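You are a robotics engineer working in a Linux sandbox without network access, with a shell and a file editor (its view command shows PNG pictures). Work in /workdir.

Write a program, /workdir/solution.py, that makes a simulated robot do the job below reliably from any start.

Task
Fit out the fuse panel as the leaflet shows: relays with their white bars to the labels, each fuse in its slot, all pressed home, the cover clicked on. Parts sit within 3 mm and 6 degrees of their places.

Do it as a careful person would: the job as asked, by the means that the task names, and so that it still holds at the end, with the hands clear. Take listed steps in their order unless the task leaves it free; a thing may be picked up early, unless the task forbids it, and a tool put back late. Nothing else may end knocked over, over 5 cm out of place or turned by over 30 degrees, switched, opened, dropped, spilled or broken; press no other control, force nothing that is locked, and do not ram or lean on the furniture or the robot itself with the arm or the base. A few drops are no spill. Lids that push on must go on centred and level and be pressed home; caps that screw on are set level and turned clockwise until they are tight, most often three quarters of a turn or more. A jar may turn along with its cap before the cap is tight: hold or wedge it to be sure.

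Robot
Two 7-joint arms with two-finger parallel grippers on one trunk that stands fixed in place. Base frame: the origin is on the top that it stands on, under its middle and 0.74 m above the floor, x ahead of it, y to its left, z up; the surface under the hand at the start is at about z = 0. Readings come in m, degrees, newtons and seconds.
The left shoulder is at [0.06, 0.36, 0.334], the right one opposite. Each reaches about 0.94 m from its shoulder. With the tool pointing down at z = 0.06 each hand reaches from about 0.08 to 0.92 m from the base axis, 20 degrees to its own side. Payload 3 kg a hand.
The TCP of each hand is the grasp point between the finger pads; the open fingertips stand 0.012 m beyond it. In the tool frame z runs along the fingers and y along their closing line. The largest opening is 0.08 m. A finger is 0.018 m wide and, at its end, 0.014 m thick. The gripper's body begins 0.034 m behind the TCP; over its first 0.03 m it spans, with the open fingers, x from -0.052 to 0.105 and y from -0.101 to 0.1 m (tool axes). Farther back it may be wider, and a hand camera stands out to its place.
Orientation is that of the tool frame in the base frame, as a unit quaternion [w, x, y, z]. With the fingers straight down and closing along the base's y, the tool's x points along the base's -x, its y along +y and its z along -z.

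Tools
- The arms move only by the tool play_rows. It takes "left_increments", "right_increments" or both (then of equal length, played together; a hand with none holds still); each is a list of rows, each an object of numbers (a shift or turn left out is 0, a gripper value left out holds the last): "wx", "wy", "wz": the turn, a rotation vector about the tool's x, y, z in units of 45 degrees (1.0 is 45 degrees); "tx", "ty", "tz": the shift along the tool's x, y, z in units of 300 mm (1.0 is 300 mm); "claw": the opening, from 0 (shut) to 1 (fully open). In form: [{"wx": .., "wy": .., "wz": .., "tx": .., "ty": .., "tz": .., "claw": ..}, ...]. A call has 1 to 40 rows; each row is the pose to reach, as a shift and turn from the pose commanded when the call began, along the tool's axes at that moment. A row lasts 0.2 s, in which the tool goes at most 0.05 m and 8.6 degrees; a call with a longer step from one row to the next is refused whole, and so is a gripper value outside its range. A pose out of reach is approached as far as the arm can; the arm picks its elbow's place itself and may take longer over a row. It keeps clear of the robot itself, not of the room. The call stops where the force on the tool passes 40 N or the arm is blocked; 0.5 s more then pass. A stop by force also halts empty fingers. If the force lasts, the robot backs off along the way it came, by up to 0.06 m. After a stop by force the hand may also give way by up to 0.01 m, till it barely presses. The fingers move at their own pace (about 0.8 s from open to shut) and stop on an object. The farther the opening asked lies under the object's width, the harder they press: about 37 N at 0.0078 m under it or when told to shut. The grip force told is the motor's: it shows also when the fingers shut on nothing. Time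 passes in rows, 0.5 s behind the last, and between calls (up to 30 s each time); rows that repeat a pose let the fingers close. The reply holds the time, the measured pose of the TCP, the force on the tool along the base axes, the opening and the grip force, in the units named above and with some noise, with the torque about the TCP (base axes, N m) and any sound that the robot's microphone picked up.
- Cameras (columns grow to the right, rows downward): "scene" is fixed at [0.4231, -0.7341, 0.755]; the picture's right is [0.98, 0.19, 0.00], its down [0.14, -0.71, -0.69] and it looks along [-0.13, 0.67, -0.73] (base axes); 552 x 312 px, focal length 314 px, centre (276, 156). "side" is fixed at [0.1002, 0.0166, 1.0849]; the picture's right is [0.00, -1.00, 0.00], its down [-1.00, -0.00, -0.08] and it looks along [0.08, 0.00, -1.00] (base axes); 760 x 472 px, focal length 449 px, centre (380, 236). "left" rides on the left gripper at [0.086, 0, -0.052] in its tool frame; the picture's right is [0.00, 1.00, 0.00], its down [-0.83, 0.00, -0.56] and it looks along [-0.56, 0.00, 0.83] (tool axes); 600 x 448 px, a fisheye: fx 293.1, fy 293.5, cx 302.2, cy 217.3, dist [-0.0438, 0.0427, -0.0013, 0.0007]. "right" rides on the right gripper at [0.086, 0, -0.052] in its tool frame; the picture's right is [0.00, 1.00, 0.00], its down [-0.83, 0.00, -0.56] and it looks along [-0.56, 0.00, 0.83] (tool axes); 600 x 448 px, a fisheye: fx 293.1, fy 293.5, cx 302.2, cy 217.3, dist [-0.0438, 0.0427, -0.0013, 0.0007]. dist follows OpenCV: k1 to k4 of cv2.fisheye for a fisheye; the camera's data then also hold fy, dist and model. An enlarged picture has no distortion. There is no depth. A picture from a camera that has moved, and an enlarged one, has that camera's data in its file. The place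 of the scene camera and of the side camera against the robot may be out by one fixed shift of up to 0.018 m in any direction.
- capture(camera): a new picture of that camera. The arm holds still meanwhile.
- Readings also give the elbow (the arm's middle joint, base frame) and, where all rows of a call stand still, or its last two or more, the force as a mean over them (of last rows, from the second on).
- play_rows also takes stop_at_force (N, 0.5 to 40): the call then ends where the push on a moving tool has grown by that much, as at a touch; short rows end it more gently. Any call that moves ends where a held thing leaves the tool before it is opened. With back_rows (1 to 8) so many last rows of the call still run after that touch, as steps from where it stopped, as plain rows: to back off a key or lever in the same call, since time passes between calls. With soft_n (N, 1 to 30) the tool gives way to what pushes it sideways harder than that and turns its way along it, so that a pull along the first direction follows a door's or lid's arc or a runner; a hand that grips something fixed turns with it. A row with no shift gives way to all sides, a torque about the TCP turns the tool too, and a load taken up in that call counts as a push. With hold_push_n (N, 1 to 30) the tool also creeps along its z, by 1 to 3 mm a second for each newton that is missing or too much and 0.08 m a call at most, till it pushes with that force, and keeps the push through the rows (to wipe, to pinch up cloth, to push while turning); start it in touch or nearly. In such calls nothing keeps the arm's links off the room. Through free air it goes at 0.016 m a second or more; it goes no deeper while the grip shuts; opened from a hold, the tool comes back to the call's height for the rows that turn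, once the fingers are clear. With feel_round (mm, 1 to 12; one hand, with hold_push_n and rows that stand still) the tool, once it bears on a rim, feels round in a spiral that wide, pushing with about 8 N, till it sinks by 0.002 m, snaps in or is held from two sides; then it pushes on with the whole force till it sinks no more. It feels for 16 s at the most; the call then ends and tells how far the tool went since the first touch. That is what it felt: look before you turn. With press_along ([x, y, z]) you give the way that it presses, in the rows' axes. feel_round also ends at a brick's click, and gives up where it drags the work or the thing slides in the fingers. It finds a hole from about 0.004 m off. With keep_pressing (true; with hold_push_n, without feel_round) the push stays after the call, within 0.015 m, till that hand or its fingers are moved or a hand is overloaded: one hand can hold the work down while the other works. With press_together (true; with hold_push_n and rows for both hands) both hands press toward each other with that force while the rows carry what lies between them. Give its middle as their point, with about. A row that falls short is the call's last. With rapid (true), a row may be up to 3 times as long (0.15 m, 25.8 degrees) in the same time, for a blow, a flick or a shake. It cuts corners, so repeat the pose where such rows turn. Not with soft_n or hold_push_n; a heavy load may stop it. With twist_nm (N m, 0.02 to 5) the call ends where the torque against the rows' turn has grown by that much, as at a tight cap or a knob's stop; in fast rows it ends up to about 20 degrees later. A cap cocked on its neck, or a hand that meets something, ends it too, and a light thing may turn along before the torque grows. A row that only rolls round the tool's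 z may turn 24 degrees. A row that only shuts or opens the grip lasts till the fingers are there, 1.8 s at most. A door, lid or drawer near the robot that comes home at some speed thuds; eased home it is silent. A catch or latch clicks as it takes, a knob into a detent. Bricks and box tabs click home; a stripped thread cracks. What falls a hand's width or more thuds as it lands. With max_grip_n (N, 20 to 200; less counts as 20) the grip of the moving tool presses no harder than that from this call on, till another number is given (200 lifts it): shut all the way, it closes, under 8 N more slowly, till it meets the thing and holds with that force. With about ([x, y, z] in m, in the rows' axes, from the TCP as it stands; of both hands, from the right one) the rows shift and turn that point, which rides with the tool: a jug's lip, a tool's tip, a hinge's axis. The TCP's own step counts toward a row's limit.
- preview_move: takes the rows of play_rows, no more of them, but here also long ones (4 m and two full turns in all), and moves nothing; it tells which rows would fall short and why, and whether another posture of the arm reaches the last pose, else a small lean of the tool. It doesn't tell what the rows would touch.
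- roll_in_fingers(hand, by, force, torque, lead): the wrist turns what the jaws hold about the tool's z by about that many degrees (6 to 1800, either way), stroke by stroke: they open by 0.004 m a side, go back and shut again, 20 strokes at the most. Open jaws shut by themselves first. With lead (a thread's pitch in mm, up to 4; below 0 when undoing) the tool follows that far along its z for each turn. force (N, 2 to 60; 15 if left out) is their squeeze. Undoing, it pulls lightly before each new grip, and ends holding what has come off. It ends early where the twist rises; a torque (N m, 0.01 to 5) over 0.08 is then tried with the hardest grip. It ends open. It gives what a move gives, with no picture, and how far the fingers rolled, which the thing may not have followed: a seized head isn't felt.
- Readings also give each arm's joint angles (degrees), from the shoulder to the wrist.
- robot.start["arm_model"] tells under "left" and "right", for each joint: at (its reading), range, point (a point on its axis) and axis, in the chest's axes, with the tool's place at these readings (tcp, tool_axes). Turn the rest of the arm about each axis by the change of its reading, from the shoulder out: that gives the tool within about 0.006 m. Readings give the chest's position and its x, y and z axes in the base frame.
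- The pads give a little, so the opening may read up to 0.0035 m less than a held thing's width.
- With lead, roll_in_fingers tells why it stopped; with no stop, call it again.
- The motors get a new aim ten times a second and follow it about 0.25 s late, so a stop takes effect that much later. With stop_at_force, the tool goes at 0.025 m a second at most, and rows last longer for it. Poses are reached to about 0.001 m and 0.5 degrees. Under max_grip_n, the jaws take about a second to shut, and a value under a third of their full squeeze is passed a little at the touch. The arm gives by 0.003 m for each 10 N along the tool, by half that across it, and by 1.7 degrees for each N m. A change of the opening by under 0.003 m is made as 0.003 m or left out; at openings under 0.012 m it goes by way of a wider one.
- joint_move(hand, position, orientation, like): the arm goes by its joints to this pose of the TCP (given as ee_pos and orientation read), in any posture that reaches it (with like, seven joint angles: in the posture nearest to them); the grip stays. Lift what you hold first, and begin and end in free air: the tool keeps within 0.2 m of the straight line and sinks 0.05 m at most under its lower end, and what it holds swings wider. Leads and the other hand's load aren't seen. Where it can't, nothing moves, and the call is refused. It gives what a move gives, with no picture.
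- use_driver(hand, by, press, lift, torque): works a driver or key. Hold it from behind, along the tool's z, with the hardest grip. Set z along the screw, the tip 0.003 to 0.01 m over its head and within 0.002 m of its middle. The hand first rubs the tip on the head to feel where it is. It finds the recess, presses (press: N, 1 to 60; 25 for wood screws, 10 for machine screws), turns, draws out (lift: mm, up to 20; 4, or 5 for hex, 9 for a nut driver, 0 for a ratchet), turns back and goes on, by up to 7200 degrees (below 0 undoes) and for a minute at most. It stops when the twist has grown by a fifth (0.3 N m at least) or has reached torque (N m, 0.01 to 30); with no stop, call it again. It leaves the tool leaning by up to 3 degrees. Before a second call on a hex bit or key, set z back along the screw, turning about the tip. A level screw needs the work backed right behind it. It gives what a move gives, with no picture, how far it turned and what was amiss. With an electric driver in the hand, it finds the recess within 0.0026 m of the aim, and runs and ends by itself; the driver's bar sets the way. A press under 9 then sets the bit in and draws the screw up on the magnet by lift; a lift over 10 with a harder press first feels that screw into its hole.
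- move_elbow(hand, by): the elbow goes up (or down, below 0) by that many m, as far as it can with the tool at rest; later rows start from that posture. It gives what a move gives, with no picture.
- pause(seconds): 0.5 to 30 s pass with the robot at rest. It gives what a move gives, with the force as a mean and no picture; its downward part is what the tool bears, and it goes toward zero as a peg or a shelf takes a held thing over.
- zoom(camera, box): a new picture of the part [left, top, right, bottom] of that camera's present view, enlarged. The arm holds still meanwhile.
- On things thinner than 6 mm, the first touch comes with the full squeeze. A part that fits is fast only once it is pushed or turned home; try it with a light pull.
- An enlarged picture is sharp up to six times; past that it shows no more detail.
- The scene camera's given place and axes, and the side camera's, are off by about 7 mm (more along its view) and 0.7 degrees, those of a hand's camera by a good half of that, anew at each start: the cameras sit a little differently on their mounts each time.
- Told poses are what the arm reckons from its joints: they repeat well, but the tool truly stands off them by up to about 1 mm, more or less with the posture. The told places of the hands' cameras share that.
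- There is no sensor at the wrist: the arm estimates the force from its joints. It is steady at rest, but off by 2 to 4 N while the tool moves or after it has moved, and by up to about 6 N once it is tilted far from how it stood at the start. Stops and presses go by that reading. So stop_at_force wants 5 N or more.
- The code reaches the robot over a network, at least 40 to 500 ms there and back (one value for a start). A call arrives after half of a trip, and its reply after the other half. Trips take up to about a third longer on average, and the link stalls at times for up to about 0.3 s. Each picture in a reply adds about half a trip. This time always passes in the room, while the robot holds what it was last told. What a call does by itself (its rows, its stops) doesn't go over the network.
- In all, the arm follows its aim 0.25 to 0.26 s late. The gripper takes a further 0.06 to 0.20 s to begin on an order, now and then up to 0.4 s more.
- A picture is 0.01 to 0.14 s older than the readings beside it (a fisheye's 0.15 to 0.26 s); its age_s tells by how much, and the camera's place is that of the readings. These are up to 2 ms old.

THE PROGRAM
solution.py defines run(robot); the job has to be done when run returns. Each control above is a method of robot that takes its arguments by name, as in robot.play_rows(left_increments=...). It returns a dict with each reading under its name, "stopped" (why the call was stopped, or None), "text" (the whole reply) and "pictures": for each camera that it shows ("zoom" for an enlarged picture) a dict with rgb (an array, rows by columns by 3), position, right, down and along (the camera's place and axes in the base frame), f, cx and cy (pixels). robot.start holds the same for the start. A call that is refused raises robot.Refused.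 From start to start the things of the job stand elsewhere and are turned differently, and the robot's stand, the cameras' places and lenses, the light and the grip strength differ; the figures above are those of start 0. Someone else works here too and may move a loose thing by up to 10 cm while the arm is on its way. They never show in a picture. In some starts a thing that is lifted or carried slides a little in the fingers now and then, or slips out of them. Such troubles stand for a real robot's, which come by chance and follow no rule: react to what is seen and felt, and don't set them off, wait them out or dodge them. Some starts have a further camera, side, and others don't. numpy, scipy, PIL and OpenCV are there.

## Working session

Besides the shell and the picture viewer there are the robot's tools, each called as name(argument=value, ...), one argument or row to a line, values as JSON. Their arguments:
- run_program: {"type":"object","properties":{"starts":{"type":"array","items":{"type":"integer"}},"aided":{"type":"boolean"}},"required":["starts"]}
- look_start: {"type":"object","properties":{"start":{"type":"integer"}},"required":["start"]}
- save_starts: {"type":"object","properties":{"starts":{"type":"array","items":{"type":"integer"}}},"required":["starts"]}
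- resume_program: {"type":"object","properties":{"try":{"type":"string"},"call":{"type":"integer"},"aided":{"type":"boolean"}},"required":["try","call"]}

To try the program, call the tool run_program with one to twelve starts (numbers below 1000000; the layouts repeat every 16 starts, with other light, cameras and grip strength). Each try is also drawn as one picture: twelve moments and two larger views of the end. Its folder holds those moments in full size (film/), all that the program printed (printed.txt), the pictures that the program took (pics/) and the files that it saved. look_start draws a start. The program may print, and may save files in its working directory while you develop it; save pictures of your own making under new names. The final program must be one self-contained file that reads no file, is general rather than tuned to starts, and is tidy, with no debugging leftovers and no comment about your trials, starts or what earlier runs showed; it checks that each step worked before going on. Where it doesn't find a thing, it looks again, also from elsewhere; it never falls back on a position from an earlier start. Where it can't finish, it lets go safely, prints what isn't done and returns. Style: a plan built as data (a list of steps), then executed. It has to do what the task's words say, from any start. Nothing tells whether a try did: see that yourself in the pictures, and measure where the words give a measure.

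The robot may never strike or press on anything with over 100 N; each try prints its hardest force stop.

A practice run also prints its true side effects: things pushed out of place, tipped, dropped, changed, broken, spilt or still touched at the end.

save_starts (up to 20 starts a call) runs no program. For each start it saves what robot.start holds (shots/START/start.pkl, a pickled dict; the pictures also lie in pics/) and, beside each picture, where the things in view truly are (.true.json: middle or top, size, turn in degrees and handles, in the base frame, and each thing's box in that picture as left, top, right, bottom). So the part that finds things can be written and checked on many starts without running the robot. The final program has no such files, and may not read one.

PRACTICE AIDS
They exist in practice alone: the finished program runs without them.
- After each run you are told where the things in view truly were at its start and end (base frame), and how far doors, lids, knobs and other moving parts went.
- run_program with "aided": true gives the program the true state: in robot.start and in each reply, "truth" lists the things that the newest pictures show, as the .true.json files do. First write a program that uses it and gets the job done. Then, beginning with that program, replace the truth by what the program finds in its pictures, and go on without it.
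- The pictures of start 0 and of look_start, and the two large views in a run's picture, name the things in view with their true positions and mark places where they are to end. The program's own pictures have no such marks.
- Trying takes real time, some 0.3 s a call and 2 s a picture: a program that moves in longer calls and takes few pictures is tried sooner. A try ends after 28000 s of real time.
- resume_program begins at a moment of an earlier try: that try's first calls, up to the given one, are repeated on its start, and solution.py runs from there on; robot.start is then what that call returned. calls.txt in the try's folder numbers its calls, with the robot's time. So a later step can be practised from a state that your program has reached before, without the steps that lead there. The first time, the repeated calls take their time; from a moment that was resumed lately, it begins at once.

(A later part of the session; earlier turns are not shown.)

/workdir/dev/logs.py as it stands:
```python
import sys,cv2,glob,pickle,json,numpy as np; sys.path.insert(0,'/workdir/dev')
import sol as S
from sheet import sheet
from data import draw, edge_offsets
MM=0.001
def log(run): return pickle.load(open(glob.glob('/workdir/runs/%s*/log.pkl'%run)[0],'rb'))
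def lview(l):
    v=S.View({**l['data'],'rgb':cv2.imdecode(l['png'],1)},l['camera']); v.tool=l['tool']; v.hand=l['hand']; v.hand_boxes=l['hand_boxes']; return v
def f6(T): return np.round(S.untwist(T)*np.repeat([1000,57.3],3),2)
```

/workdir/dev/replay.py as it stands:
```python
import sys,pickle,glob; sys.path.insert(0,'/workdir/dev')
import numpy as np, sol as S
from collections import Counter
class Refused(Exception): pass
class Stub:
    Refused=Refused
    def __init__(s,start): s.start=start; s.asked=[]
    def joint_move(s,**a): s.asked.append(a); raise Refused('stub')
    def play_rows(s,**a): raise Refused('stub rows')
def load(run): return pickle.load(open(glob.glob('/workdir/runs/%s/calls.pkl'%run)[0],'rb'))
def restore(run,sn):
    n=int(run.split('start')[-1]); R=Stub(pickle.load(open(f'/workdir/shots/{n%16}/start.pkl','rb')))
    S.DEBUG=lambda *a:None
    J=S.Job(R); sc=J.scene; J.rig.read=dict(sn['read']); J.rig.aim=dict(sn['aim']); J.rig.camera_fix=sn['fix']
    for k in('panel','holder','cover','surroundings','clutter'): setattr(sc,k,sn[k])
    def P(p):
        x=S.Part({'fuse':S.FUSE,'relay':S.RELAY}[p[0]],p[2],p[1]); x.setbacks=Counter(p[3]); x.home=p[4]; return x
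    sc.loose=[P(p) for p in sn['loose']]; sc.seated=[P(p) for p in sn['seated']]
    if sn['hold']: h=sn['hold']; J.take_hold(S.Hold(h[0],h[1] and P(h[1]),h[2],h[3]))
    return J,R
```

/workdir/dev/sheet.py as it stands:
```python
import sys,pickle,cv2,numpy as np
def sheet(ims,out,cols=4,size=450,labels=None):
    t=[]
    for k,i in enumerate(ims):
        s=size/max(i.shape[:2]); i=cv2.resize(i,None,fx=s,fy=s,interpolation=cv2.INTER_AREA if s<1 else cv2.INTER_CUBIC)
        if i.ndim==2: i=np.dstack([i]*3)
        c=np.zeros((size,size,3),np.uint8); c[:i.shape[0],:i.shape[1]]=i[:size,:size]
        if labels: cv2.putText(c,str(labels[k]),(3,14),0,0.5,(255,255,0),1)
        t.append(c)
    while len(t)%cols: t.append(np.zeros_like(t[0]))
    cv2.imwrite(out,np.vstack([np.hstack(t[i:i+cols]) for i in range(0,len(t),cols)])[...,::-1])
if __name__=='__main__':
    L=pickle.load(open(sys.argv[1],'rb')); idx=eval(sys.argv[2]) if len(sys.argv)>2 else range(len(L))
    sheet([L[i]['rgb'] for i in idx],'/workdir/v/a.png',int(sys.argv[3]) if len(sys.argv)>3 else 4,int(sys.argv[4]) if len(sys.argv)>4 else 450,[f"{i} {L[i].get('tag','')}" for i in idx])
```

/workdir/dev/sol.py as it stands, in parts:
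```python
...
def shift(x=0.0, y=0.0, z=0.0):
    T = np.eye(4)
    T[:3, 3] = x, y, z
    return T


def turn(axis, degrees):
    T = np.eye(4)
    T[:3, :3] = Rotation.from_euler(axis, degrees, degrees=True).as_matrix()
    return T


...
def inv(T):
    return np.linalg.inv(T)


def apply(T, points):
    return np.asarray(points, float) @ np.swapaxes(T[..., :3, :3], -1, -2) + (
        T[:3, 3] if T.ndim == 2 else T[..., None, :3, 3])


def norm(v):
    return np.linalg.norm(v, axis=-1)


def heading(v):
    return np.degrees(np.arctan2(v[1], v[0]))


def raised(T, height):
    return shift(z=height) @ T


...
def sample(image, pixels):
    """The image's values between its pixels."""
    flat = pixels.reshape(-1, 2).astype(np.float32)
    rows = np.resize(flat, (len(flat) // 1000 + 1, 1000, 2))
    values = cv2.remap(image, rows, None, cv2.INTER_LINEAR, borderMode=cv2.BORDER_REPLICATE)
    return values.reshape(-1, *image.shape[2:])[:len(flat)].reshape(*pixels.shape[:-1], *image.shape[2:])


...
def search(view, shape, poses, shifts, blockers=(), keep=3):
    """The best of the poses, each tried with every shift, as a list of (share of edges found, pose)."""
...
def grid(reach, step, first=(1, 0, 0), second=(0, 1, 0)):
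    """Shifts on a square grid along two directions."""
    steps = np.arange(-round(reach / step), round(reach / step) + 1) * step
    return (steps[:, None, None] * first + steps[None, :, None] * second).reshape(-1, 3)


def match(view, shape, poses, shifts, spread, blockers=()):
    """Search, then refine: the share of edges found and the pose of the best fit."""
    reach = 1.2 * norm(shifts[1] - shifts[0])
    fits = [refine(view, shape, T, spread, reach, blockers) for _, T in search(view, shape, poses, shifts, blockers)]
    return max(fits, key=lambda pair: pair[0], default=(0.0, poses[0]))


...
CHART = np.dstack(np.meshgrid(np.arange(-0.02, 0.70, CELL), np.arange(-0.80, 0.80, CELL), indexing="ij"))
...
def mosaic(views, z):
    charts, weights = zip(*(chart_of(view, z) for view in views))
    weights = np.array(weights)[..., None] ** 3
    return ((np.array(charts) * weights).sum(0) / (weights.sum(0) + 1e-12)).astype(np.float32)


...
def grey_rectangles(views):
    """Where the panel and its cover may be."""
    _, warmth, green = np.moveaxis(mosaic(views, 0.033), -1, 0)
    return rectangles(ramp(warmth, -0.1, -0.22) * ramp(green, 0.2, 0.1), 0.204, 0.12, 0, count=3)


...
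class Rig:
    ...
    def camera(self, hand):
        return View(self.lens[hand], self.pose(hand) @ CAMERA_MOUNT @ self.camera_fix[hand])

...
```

View /workdir/v/a.png

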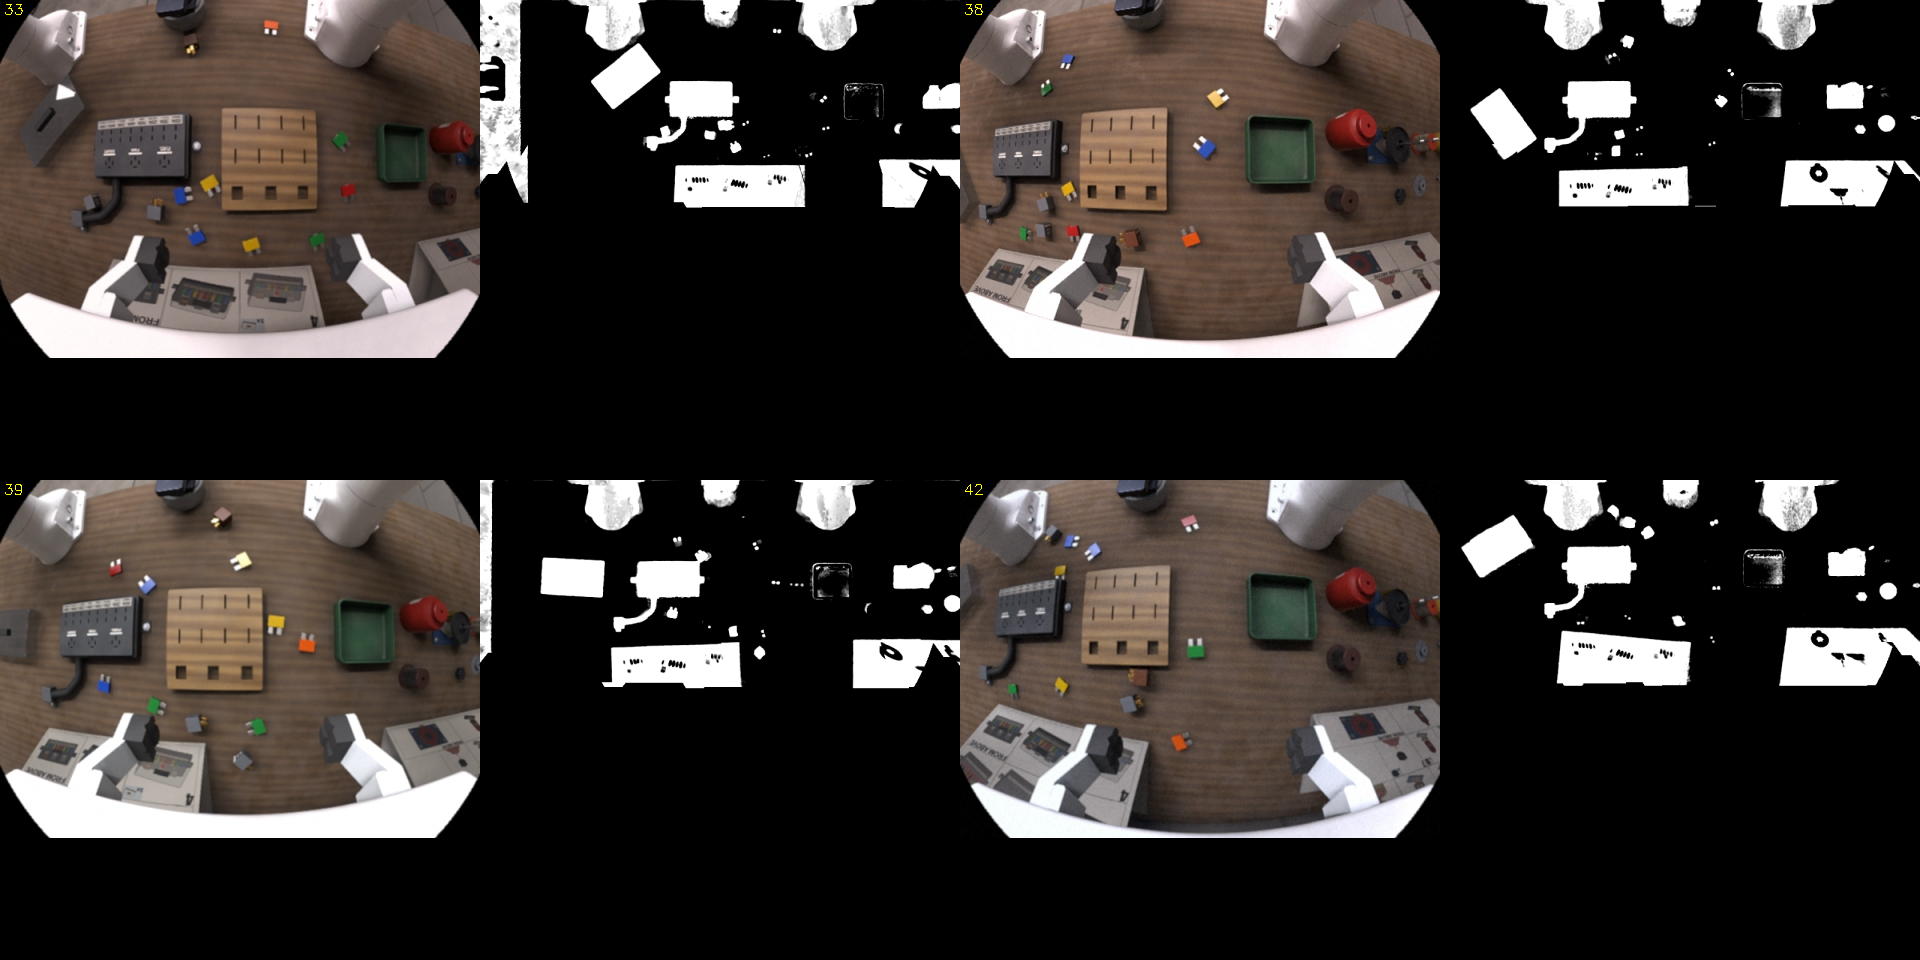

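```bash
cd /workdir/dev && cat > t_a.py <<'E'
from replay import *
from logs import log,lview,sheet,draw,f6
import re,cv2,json,glob
from scipy.spatial.transform import Rotation
MM=0.001
def pic(f):
    d=json.load(open(f)); d=dict(d); d['rgb']=cv2.imread(f[:-4]+'png')[...,::-1].copy(); return d
print(open(sorted(glob.glob('../runs/013_start33/pics/*zoom*.json'))[0]).read()[:600])
ims=[];lab=[]
for s in (33,38,39,40,42):
    L=log('013_start%d'%s); V=[lview(l) for l in L if l['tag']=='overview'][:4]
    guesses=[S.raised(T,S.PANEL_TOP)@S.turn('z',y) for T in S.grey_rectangles(V) for y in(90,-90)]
    light=S.mosaic(V,S.PANEL_TOP)[...,0]
    def lc(T):
        lines=S.apply(T,[[(x,y,0) for y in np.linspace(-0.08,0.08,30)] for x in(-0.046,-0.02)])
        v=S.sample(light,(lines[...,1::-1]-S.CHART[0,0,::-1])/S.CELL); return np.median(v[0]-v[1])
    print(s,[(g[:2,3].round(3).tolist(),round(S.heading(g[:3,0])),round(float(lc(g)),2)) for g in guesses])
    print(sorted(glob.glob('../runs/013_start%d/pics/*.png'%s))[4:12])
E
OMP_NUM_THREADS=1 python3 t_a.py
```

```text
{"position": [-0.0133, 0.0055, 0.3932], "right": [0.0006, 1.0, 0.0032], "down": [1.0, -0.0006, 0.0049], "along": [0.0049, 0.0032, -1.0], "f": 747.3, "cx": 303.6, "cy": 303.8, "age_s": 0.178}
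33 [([0.233, -0.315], 39, 0.05), ([0.233, -0.315], -141, -0.02), ([0.309, -0.063], 0, 0.57), ([0.309, -0.063], -180, -0.0), ([-0.011, 0.005], 93, 0.75), ([-0.011, 0.005], -87, 0.78)]
['../runs/013_start33/pics/008_left.png', '../runs/013_start33/pics/011_left.png', '../runs/013_start33/pics/015_right.png', '../runs/013_start33/pics/017_right.png', '../runs/013_start33/pics/021_zoom.png', '../runs/013_start33/pics/022_zoom.png', '../runs/013_start33/pics/026_left.png', '../runs/013_start33/pics/028_left.png']
38 [([0.309, -0.271], 0, 0.5), ([0.309, -0.271], -180, -0.02), ([0.393, -0.591], 123, -0.01), ([0.393, -0.591], -57, 0.02), ([0.605, -0.303], 0, 0.53), ([0.605, -0.303], -180, 0.51)]
['../runs/013_start38/pics/008_left.png', '../runs/013_start38/pics/011_left.png', '../runs/013_start38/pics/015_right.png', '../runs/013_start38/pics/017_right.png', '../runs/013_start38/pics/021_zoom.png', '../runs/013_start38/pics/025_zoom.png', '../runs/013_start38/pics/026_zoom.png', '../runs/013_start38/pics/030_zoom.png']
39 [([0.305, -0.491], 177, 0.03), ([0.305, -0.491], -3, 0.03), ([0.309, -0.171], 0, 0.46), ([0.309, -0.171], -180, -0.01), ([0.597, -0.263], 3, 0.67), ([0.597, -0.263], -177, 0.7)]
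['../runs/013_start39/pics/008_left.png', '../runs/013_start39/pics/011_left.png', '../runs/013_start39/pics/014_right.png', '../runs/013_start39/pics/017_right.png', '../runs/013_start39/pics/020_zoom.png', '../runs/013_start39/pics/023_zoom.png', '../runs/013_start39/pics/024_zoom.png', '../runs/013_start39/pics/028_zoom.png']
40 [([0.165, -0.167], 72, -0.0), ([0.165, -0.167], -108, 0.0), ([0.309, 0.033], 177, -0.07), ([0.309, 0.033], -3, 0.6), ([0.605, 0.001], 3, 0.6), ([0.605, 0.001], -177, 0.67)]
['../runs/013_start40/pics/010_left.png', '../runs/013_start40/pics/012_left.png', '../runs/013_start40/pics/016_right.png', '../runs/013_start40/pics/019_right.png', '../runs/013_start40/pics/025_zoom.png', '../runs/013_start40/pics/029_zoom.png', '../runs/013_start40/pics/030_zoom.png', '../runs/013_start40/pics/034_zoom.png']
42 [([0.201, -0.611], 33, 0.07), ([0.201, -0.611], -147, -0.11), ([0.261, -0.271], 0, 0.52), ([0.261, -0.271], -180, 0.03), ([-0.019, 0.001], 90, 1.1), ([-0.019, 0.001], -90, 0.84)]
['../runs/013_start42/pics/008_left.png', '../runs/013_start42/pics/011_left.png', '../runs/013_start42/pics/015_right.png', '../runs/013_start42/pics/017_right.png', '../runs/013_start42/pics/021_left.png', '../runs/013_start42/pics/024_left.png', '../runs/013_start42/pics/026_left.png', '../runs/013_start42/pics/030_right.png']
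```

```bash
cd /workdir && show(){ grep -vE "refused|overview|posture" runs/013_start$1/log.txt | awk -v a=$2 -v b=$3 '$1>=a && $1<=b' | cut -c1-175; }; echo 33; show 33 215 285; echo; grep -E "trouble|step" runs/013_start33/log.txt | cut -c1-130 | tail -32
```

```text
33
 218.1 c89 #29 identify (((0.87, relay)), (0.091, 0.025, 0.014), brown)
 218.1 c89 step find the parts
 218.1 c89 step clear the panel's edge
 218.1 c89 restage (the blue fuse, left, 0.8777, 0.7569)
 232.6 c93 #30 hover (0.9348, [0.17 0.39 -0.15 0.12 0.59 0.23])
 232.6 c94 #31 hover (0.9299, [-0.71 0.12 0.70 0.90 0.13 -0.38])
 232.6 c95 #32 hover (0.8945, [0.06 0.32 -0.40 -0.86 0.42 -0.36])
 240.4 c98 picked (left, 0.0325, 0.0335)
 244.2 c100   joint_move stopped (left hand): the held thing left the tool; the commanded pose is now the measured one
 244.2 c100 trouble clear the panel's edge: the left arm was stopped on its way
 262.0 c111 #37 flat (0.9829, [1.53 -0.46 -0.64 0.00 -0.00 -0.00])
 262.0 c112 #38 identify (((0.73, fuse), (0.16, fuse)), (0.365, 0.337, 0.005), blue)
 262.0 c112 step fit the grey relay
 262.0 c112 trouble fit the grey relay: the blue fuse is not in the left hand
 262.0 c112 direct (the grey relay, right, 0.4134, 0.1103)
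 276.5 c115 #39 hover (0.9036, [0.90 -0.07 1.17 -0.92 -0.22 -0.44])
 282.7 c118 picked (right, 0.0272, 0.02805)

 262.0 c112 step fit the grey relay
 262.0 c112 trouble fit the grey relay: the blue fuse is not in the left hand
 289.2 c120 trouble fit the grey relay: no way for the right arm
 289.2 c120 trouble fit the grey relay: no way for the right arm
 316.0 c136 trouble fit the grey relay: the relay can't be made out in the right hand
 357.5 c162 step fit the grey relay
 382.8 c175 trouble fit the grey relay: the grey relay isn't seen where it was laid
 590.1 c252 trouble fit the grey relay: not found: a grey relay
 827.1 c342 trouble fit the grey relay: not found: a grey relay
 953.2 c407 step fit the brown relay
1004.8 c433 trouble fit the brown relay: the relay can't be made out in the right hand
1046.7 c459 step fit the blue fuse
1059.9 c466 trouble fit the blue fuse: the blue fuse isn't where it was
1117.0 c501 step fit the green fuse
1170.5 c533 step fit the yellow fuse
1185.0 c540 trouble fit the yellow fuse: the yellow fuse is not in the left hand
1241.5 c572 trouble fit the yellow fuse: the yellow fuse sat badly in the left hand
1266.0 c587 trouble fit the yellow fuse: the right hand can't make out the fuse
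1277.1 c595 trouble fit the yellow fuse: the right hand can't make out the fuse
1336.4 c633 step fit the red fuse
1386.5 c665 step fit the orange fuse
1468.1 c713 step fit the yellow fuse
1555.8 c764 step fit the blue fuse
1617.7 c801 step fit the green fuse
1625.9 c804 trouble fit the green fuse: no way for the right arm
1701.5 c843 step put the cover on
1711.3 c846 trouble put the cover on: no way for the left arm
1733.4 c856 trouble put the cover on: the fingers met something beside the cover's handle
1747.4 c863 trouble put the cover on: the cover isn't where it was
1783.2 c884 trouble put the cover on: the fingers met something beside the cover's handle
1790.7 c890 trouble put the cover on: the fingers met something beside the cover's handle
1798.3 c896 trouble put the cover on: the fingers met something beside the cover's handle
```

```bash
cd /workdir/dev && cat > trouble.py <<'E'
"""python3 trouble.py BATCH PATTERN [back] [cols] [size]: sheet of the debug pictures just before matching troubles"""
import sys,glob,re,cv2
from sheet import sheet
b,pat=sys.argv[1:3]; back=int(sys.argv[3]) if len(sys.argv)>3 else 1
ims=[];lab=[]
for d in sorted(glob.glob('/workdir/runs/%s_start*'%b),key=lambda r:int(r.split('start')[-1])):
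    last=[]
    for l in open(d+'/log.txt'):
        m=re.search(r'#(\d+) (\w+) (.*)',l)
        if m: last.append(m)
        if ' trouble ' in l and re.search(pat,l):
            print(d.split('start')[-1],l.strip()[:120])
            for m in last[-back:]:
                print('      ',m.group(0)[:150])
                ims.append(cv2.imread('%s/d%03d_%s.jpg'%(d,int(m.group(1)),m.group(2)))[...,::-1]); lab.append('%s #%s %s'%(d.split('start')[-1],m.group(1),m.group(2)))
sheet(ims[:30],'/workdir/v/a.png',int(sys.argv[4]) if len(sys.argv)>4 else 5,int(sys.argv[5]) if len(sys.argv)>5 else 380,lab)
E
python3 trouble.py 013 "(relay|fuse) can't be made out|can't make out" 1
```

```text
33 316.0 c136 trouble fit the grey relay: the relay can't be made out in the right hand
       #43 in_hand (0.4768, [-0.15 0.60 0.93 -1.09 -0.06 -0.15])
33 1004.8 c433 trouble fit the brown relay: the relay can't be made out in the right hand
       #159 in_hand (0.4147, [0.02 0.51 1.24 -0.98 0.04 0.23])
33 1266.0 c587 trouble fit the yellow fuse: the right hand can't make out the fuse
       #197 taker ((0.519), [0.57 -3.05 -1.10 0.32 1.04 0.03])
33 1277.1 c595 trouble fit the yellow fuse: the right hand can't make out the fuse
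       #200 taker ((0.4777), [0.44 -0.62 4.08 0.11 0.26 -0.49])
35 436.0 c204 trouble fit the brown relay: the relay can't be made out in the right hand
       #57 in_hand (0.4574, [-0.33 0.65 0.36 -2.12 -0.20 -0.07])
40 313.9 c135 trouble fit the grey relay: the left hand can't make out the relay
       #43 taker ((0.5357, 0.4413, 0.3927, 0.4533), [-0.38 0.74 -4.07 0.54 -0.03 0.29])
40 385.4 c173 trouble fit the grey relay: the relay can't be made out in the right hand
       #53 in_hand (0.4615, [0.12 0.33 1.23 0.01 0.34 0.20])
45 547.5 c213 trouble fit the grey relay: the relay can't be made out in the right hand
       #80 in_hand (0.4733, [-1.48 -0.04 3.82 -0.27 0.64 -0.08])
45 552.2 c216 trouble fit the grey relay: the relay can't be made out in the right hand
       #82 in_hand (0.4553, [-1.74 0.06 3.30 -0.33 0.80 -0.06])
48 212.4 c91 trouble fit the grey relay: the relay can't be made out in the right hand
       #33 in_hand (0.4723, [-0.60 0.95 0.71 -1.08 0.23 -0.09])
48 215.9 c94 trouble fit the grey relay: the relay can't be made out in the right hand
       #35 in_hand (0.4335, [-0.32 -1.72 -2.19 0.98 0.12 0.02])
48 352.0 c178 trouble fit the brown relay: the relay can't be made out in the right hand
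       #51 in_hand (0.4468, [-0.43 -2.02 -2.65 1.81 0.19 0.06])
```

View /workdir/v/a.png

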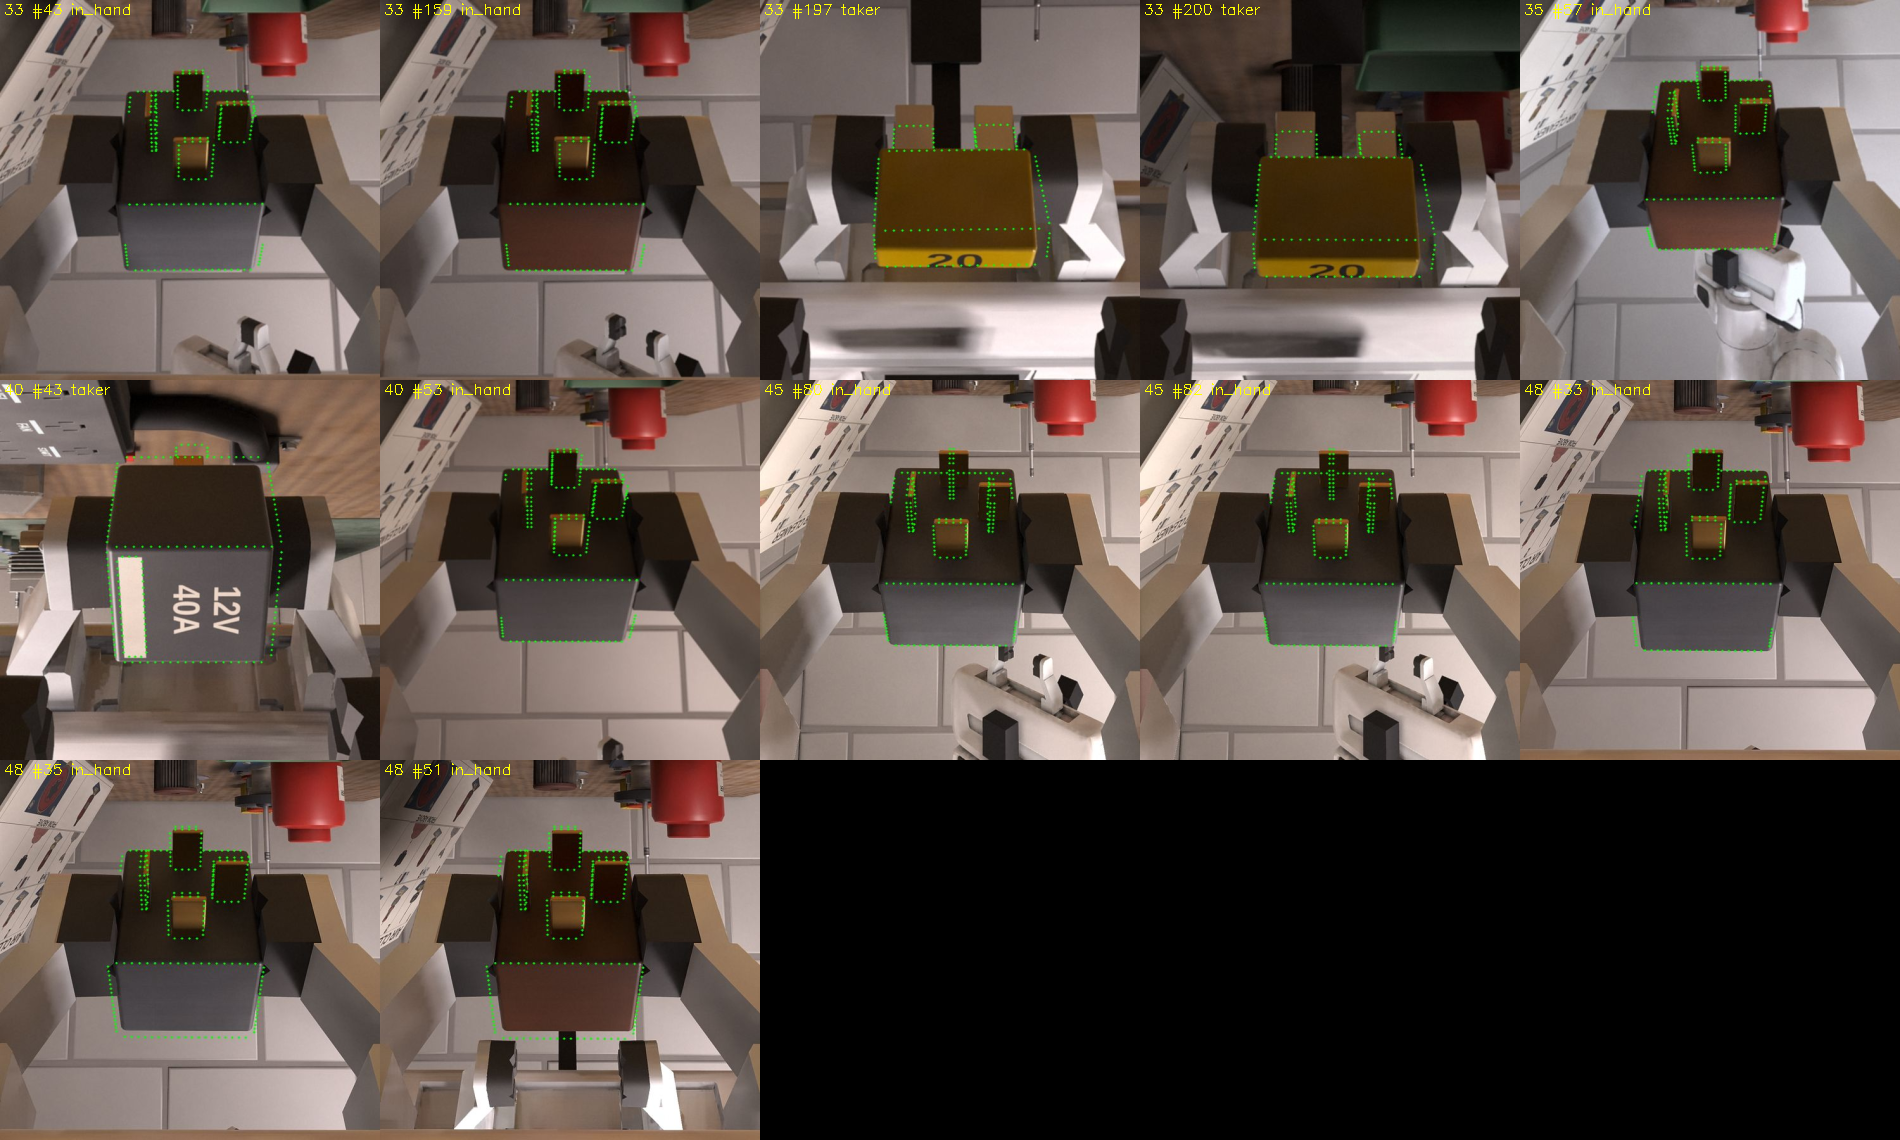

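```bash
cd /workdir/dev && cat > t_a.py <<'E'
from replay import *
from logs import log,lview,sheet,draw,f6
MM=0.001
for s in (33,40,48,45,34):
    run='013_start%d'%s; L=log(run); calls,snap=load(run); print(s,{h:f6(snap[-1]['fix'][h]).tolist() for h in S.HANDS})
    n=0
    for k,l in enumerate(L):
        if l['tag']=='in_hand' and n<12 and L[k-1]['tag']!='in_hand':
            v=lview(l); K=S.FUSE if l['kind']=='fuse' else S.RELAY; T=l['pose']; right,down,along=v.camera[:3,:3].T; n+=1
            ray=(T[:3,3]-v.eye)/S.norm(T[:3,3]-v.eye)
            sh,X=S.match(v,K.shape,[S.shift(*ray*d*MM)@T for d in range(-6,12,2)],S.grid(3*MM,0.5*MM,right,down),[4*MM]*3+[2]*3,l['blockers'])
            H=S.inv(v.tool)@X
            print('  ',k,l['hand'][0],l['kind'],'head' if abs(H[2,2])>0.7 else 'side',l['info'][:7],'-> %.2f'%sh,'d(cam)',((X[:3,3]-T[:3,3])@v.camera[:3,:3]*1000).round(1),'held',(H[:3,3]*1000).round(1))
E
OMP_NUM_THREADS=1 python3 t_a.py
```

```text
33 {'left': [-3.33, 0.09, -4.76, -0.19, 0.04, 0.06], 'right': [-2.57, 1.62, -3.04, -0.05, -0.03, 0.06]}
   42 r relay side (0.4768 -> 0.87 d(cam) [-0.8  0.   0.1] held [-11.   -0.7   9.6]
   46 l relay head (0.7214 -> 0.82 d(cam) [-0.2  0.6  2.2] held [ 1.2 -0.6 16.6]
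   148 r relay side (0.5575 -> 0.83 d(cam) [-0.8  0.   0. ] held [-11.6  -1.1   9.8]
   151 l relay head (0.7309 -> 0.73 d(cam) [-0.  -0.  -0.1] held [-1.2 -0.9 12.1]
   158 r relay side (0.4147 -> 0.83 d(cam) [-1.2  0.   0. ] held [-11.5  -1.2   9.8]
   162 l relay head (0.7468 -> 0.80 d(cam) [ 0.2 -0.4 -1.8] held [ 1.2 -0.3 11.3]
   169 r fuse side (0.4253 -> 0.42 d(cam) [ 0.2 -2.3 -2.2] held [-5.7 -0.6 11.3]
   172 l fuse head (0.8447 -> 0.84 d(cam) [0.  0.1 0.4] held [-2.1 -0.4 14.8]
   176 l fuse side (0.6518 -> 0.82 d(cam) [-0.4 -0.9 -2.1] held [-10.7  -0.5   9.2]
   179 r fuse head (0.7212 -> 0.80 d(cam) [-0.1 -0.1 -0.3] held [-0.9 -1.  11.9]
   192 l fuse side (0.8091 -> 0.87 d(cam) [-0.3  0.6  1.5] held [-7.  -0.6 11.1]
   195 l fuse side (0.4763 -> 0.90 d(cam) [-1.5 -1.2 -2.7] held [-10.4  -1.2   8.8]
40 {'left': [-1.32, -0.4, -2.78, 0.54, -0.12, -0.11], 'right': [-5.15, 5.05, 7.88, -0.18, -0.22, 0.02]}
   41 r relay side (0.4115 -> 0.82 d(cam) [-0.8  0.1  0.2] held [-11.4  -1.    9.3]
   44 r relay side (0.5017 -> 0.82 d(cam) [-1.  -1.2 -5.7] held [-11.1  -1.3   9.1]
   47 l relay head (0.709, -> 0.71 d(cam) [-0. -0. -0.] held [-1.5 -0.8 11.6]
   52 r relay side (0.4615 -> 0.83 d(cam) [-0.9  0.   0.1] held [-11.2  -1.    9.5]
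   56 l relay head (0.6895 -> 0.77 d(cam) [ 0.1 -0.2 -1. ] held [ 0.6 -0.5 12.2]
   61 r relay side (0.82,  -> 0.83 d(cam) [-0.  -0.1 -0.2] held [-10.2  -0.6  10.3]
   63 l relay head (0.8586 -> 0.85 d(cam) [ 0.  -0.  -0.1] held [-0.2 -0.4 13.1]
   67 l fuse side (0.8305 -> 0.86 d(cam) [-0.4  0.7  1.5] held [-10.7  -0.6   9.2]
   69 r fuse head (0.865, -> 0.90 d(cam) [-0.3 -0.1 -0.4] held [-0.8 -1.2 14.9]
   73 r fuse side (0.8307 -> 0.84 d(cam) [-0.2  0.3  0.6] held [-11.7  -1.1  10. ]
   75 l fuse head (0.7912 -> 0.81 d(cam) [-0.  -0.  -0.1] held [-1.2  0.1 13.8]
   79 r fuse side (0.8513 -> 0.85 d(cam) [-0.1 -0.2 -0.4] held [-10.2  -1.1  10.3]
48 {'left': [2.52, 3.28, -1.62, -0.23, -0.02, -0.17], 'right': [-1.52, 2.78, -4.09, -0.01, -0.21, 0.02]}
   32 r relay side (0.4723 -> 0.92 d(cam) [0.9 0.  0. ] held [-11.1   1.5  10. ]
   38 r relay side (0.9126 -> 0.91 d(cam) [ 0. -0. -0.] held [-10.8   0.8   8.7]
   40 l relay head (0.8383 -> 0.85 d(cam) [ 0.  -0.  -0.1] held [-0.1  0.2 12.1]
   44 l relay side (0.7921 -> 0.79 d(cam) [ 0. -0. -0.] held [-12.    0.5  10.2]
   46 r relay head (0.8852 -> 0.89 d(cam) [-0.  -0.  -0.1] held [ 0.1 -0.9 12. ]
   50 r relay side (0.416, -> 0.91 d(cam) [1.  0.9 1.7] held [-10.8   1.2   9.8]
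   54 l relay head (0.7267 -> 0.73 d(cam) [ 0.  -0.  -0.2] held [-0.   0.4 12. ]
   59 l fuse side (0.7049 -> 0.86 d(cam) [-0.1 -0.8 -1.9] held [-10.7   0.1   9.8]
   62 r fuse head (0.949, -> 0.93 d(cam) [-0.   0.1  0.5] held [-0.1  0.2 12.3]
   66 r fuse side (0.663, -> 0.89 d(cam) [0.4 1.5 3. ] held [-11.1   1.    9.5]
   69 l fuse head (0.7229 -> 0.93 d(cam) [0.1 0.8 2. ] held [-0.6 -0.4 14.8]
   74 r fuse side (0.6308 -> 0.92 d(cam) [0.4 2.1 4.7] held [-11.8   0.7   9.6]
45 {'left': [0.58, -1.89, -0.16, 0.05, 0.23, 0.22], 'right': [1.89, -1.82, -1.05, -0.21, -0.04, -0.16]}
   67 l relay side (0.8144 -> 0.84 d(cam) [ 0.1 -0.4 -0.7] held [-10.    0.8   9.8]
   69 r relay head (0.6185 -> 0.82 d(cam) [-0.7  0.7  4. ] held [-2.  -0.8 14.2]
   72 r relay head (0.7036 -> 0.74 d(cam) [-0.4  0.8  2.2] held [-2.2 -0.6 14.3]
   79 r relay side (0.4733 -> 0.57 d(cam) [ 0.5 -1.9 -3.1] held [-10.9   0.6   8.9]
   85 r relay side (0.8371 -> 0.87 d(cam) [ 0.1 -0.1 -0.6] held [-10.7   0.7   8.4]
   87 l relay head (0.6799 -> 0.77 d(cam) [ 0.  -0.  -0.3] held [-0.1  0.9 10.8]
   92 r relay side (0.8817 -> 0.89 d(cam) [ 0.  -0.  -0.1] held [-11.6   0.3   9.2]
   94 l relay head (0.8203 -> 0.83 d(cam) [ 0. -0.  0.] held [-0.9  0.9 11. ]
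   98 r fuse side (0.6623 -> 0.91 d(cam) [ 0.5 -1.4 -3.1] held [-10.1   0.7   8.8]
   101 l fuse head (0.8955 -> 0.91 d(cam) [0.1 0.1 0.1] held [-0.7  0.9 12.6]
   105 l fuse side (0.6332 -> 0.83 d(cam) [1.3 0.1 0.3] held [-9.4  1.5  8.5]
   108 r fuse head (0.8952 -> 0.94 d(cam) [ 0.3 -0.  -0. ] held [ 0.8  1.1 15.1]
34 {'left': [4.34, -0.87, 4.41, 0.06, 0.07, -0.07], 'right': [-3.17, -1.65, 2.61, 0.21, 0.19, 0.2]}
   30 r relay side (0.8576 -> 0.87 d(cam) [-0.  -0.1 -0.1] held [-9.4 -0.3  9.5]
   32 l relay head (0.8816 -> 0.89 d(cam) [ 0.  -0.  -0.1] held [ 0.4  0.4 14.1]
   36 l relay side (0.8397 -> 0.82 d(cam) [ 0.1 -0.1 -0.4] held [-9.6  0.4  7.8]
   38 r relay head (0.7481 -> 0.83 d(cam) [0.1 0.5 1. ] held [-0.6  0.7 13.2]
   43 l relay side (0.7831 -> 0.79 d(cam) [ 0. -0. -0.] held [-9.6  0.2  7.7]
   45 r relay head (0.5349 -> 0.89 d(cam) [0.5 0.5 1.9] held [-1.3  0.5 13.7]
   48 r relay head (0.549, -> 0.91 d(cam) [0.5 0.6 2. ] held [-1.2  0.8 13.4]
   51 r relay head (0.9126 -> 0.91 d(cam) [-0.   0.1  0.2] held [-1.1  0.8 13.4]
   53 r relay head (0.9142 -> 0.90 d(cam) [-0.  0.  0.] held [-1.2  0.7 13.4]
   55 r relay head (0.9165 -> 0.92 d(cam) [-0. -0.  0.] held [-1.1  0.8 13.4]
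   57 r relay head (0.9109 -> 0.90 d(cam) [0. 0. 0.] held [-1.2  0.8 13.4]
   59 r relay head (0.8985 -> 0.92 d(cam) [ 0.  -0.1 -0.1] held [-1.1  0.3 14. ]
```

```bash
cd /workdir/dev && python3 trouble.py 013 "where it was|sat badly" 2 6 320
```

```text
33 382.8 c175 trouble fit the grey relay: the grey relay isn't seen where it was laid
       #50 hover (0.8534, [0.33 0.30 -0.11 0.59 0.70 -0.81])
       #51 identify (((0.1, relay), (0.12, relay)), (0.334, 0.187, 0.032), brown)
33 1059.9 c466 trouble fit the blue fuse: the blue fuse isn't where it was
       #166 hover (0.2772, [-6.03 0.17 -1.11 -0.17 -15.25 -0.00])
       #167 identify (((0.85, fuse)), (0.49, 0.035, 0.004), blue)
33 1241.5 c572 trouble fit the yellow fuse: the yellow fuse sat badly in the left hand
       #192 in_hand (0.8091, [0.29 1.34 -4.72 -4.02 -0.13 0.01])
       #193 identify (((0.89, fuse)), (0.347, 0.18, 0.022), yellow)
33 1747.4 c863 trouble put the cover on: the cover isn't where it was
       #248 cover (0.917, [0.52 1.15 -3.44 -0.02 -0.02 0.01])
       #249 cover (0.4676, [2.71 0.38 -0.56 -0.00 0.03 -0.28])
34 495.2 c279 trouble recover: the brown relay isn't seen where it was laid
       #70 panel (0.9677, [0.55 0.04 0.10 -0.15 -0.08 0.13])
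       #71 identify (((0.24, relay), (0.19, relay)), (0.362, 0.078, 0.032), None)
34 725.4 c393 trouble fit the blue fuse: the blue fuse sat badly in the left hand
       #101 in_hand (0.762, [-0.15 -1.65 -3.03 -2.03 0.11 0.13])
       #102 identify (((0.9, fuse)), (0.348, 0.075, 0.023), blue)
35 470.3 c222 trouble recover: the brown relay isn't seen where it was laid
       #60 taker ((0.8497, 0.6721, 0.6589, 0.6996), [1.82 -1.60 -2.07 0.38 0.05 -0.13])
       #61 identify (((0.43, relay), (0.45, relay)), (0.35, -0.033, 0.032), brown)
38 586.5 c259 trouble fit the brown relay: the brown relay isn't seen where it was laid
       #72 hover (0.748, [-0.67 0.12 -1.34 0.11 -2.54 0.25])
       #73 identify (((0.17, relay), (0.13, relay)), (0.347, -0.015, 0.032), brown)
40 839.3 c412 trouble fit the orange fuse: the orange fuse sat badly in the left hand
       #98 in_hand (0.6942, [2.47 9.71 -0.26 -0.13 0.15 -39.84])
       #99 identify (((0.91, fuse)), (0.345, 0.28, 0.022), orange)
44 940.9 c516 trouble fit the red fuse: the red fuse sat badly in the right hand
       #114 in_hand (0.8524, [0.92 -0.32 0.63 0.06 -0.14 0.14])
       #115 identify (((0.89, fuse)), (0.349, -0.12, 0.022), red)
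47 1018.9 c582 trouble put the cover on: the cover isn't where it was
       #117 in_slot (0.9563, [-0.32 -0.05 0.23 0.30 0.10 0.06])
       #118 cover (0.4738, [-1.72 -0.36 0.13 0.02 0.00 0.36])
```

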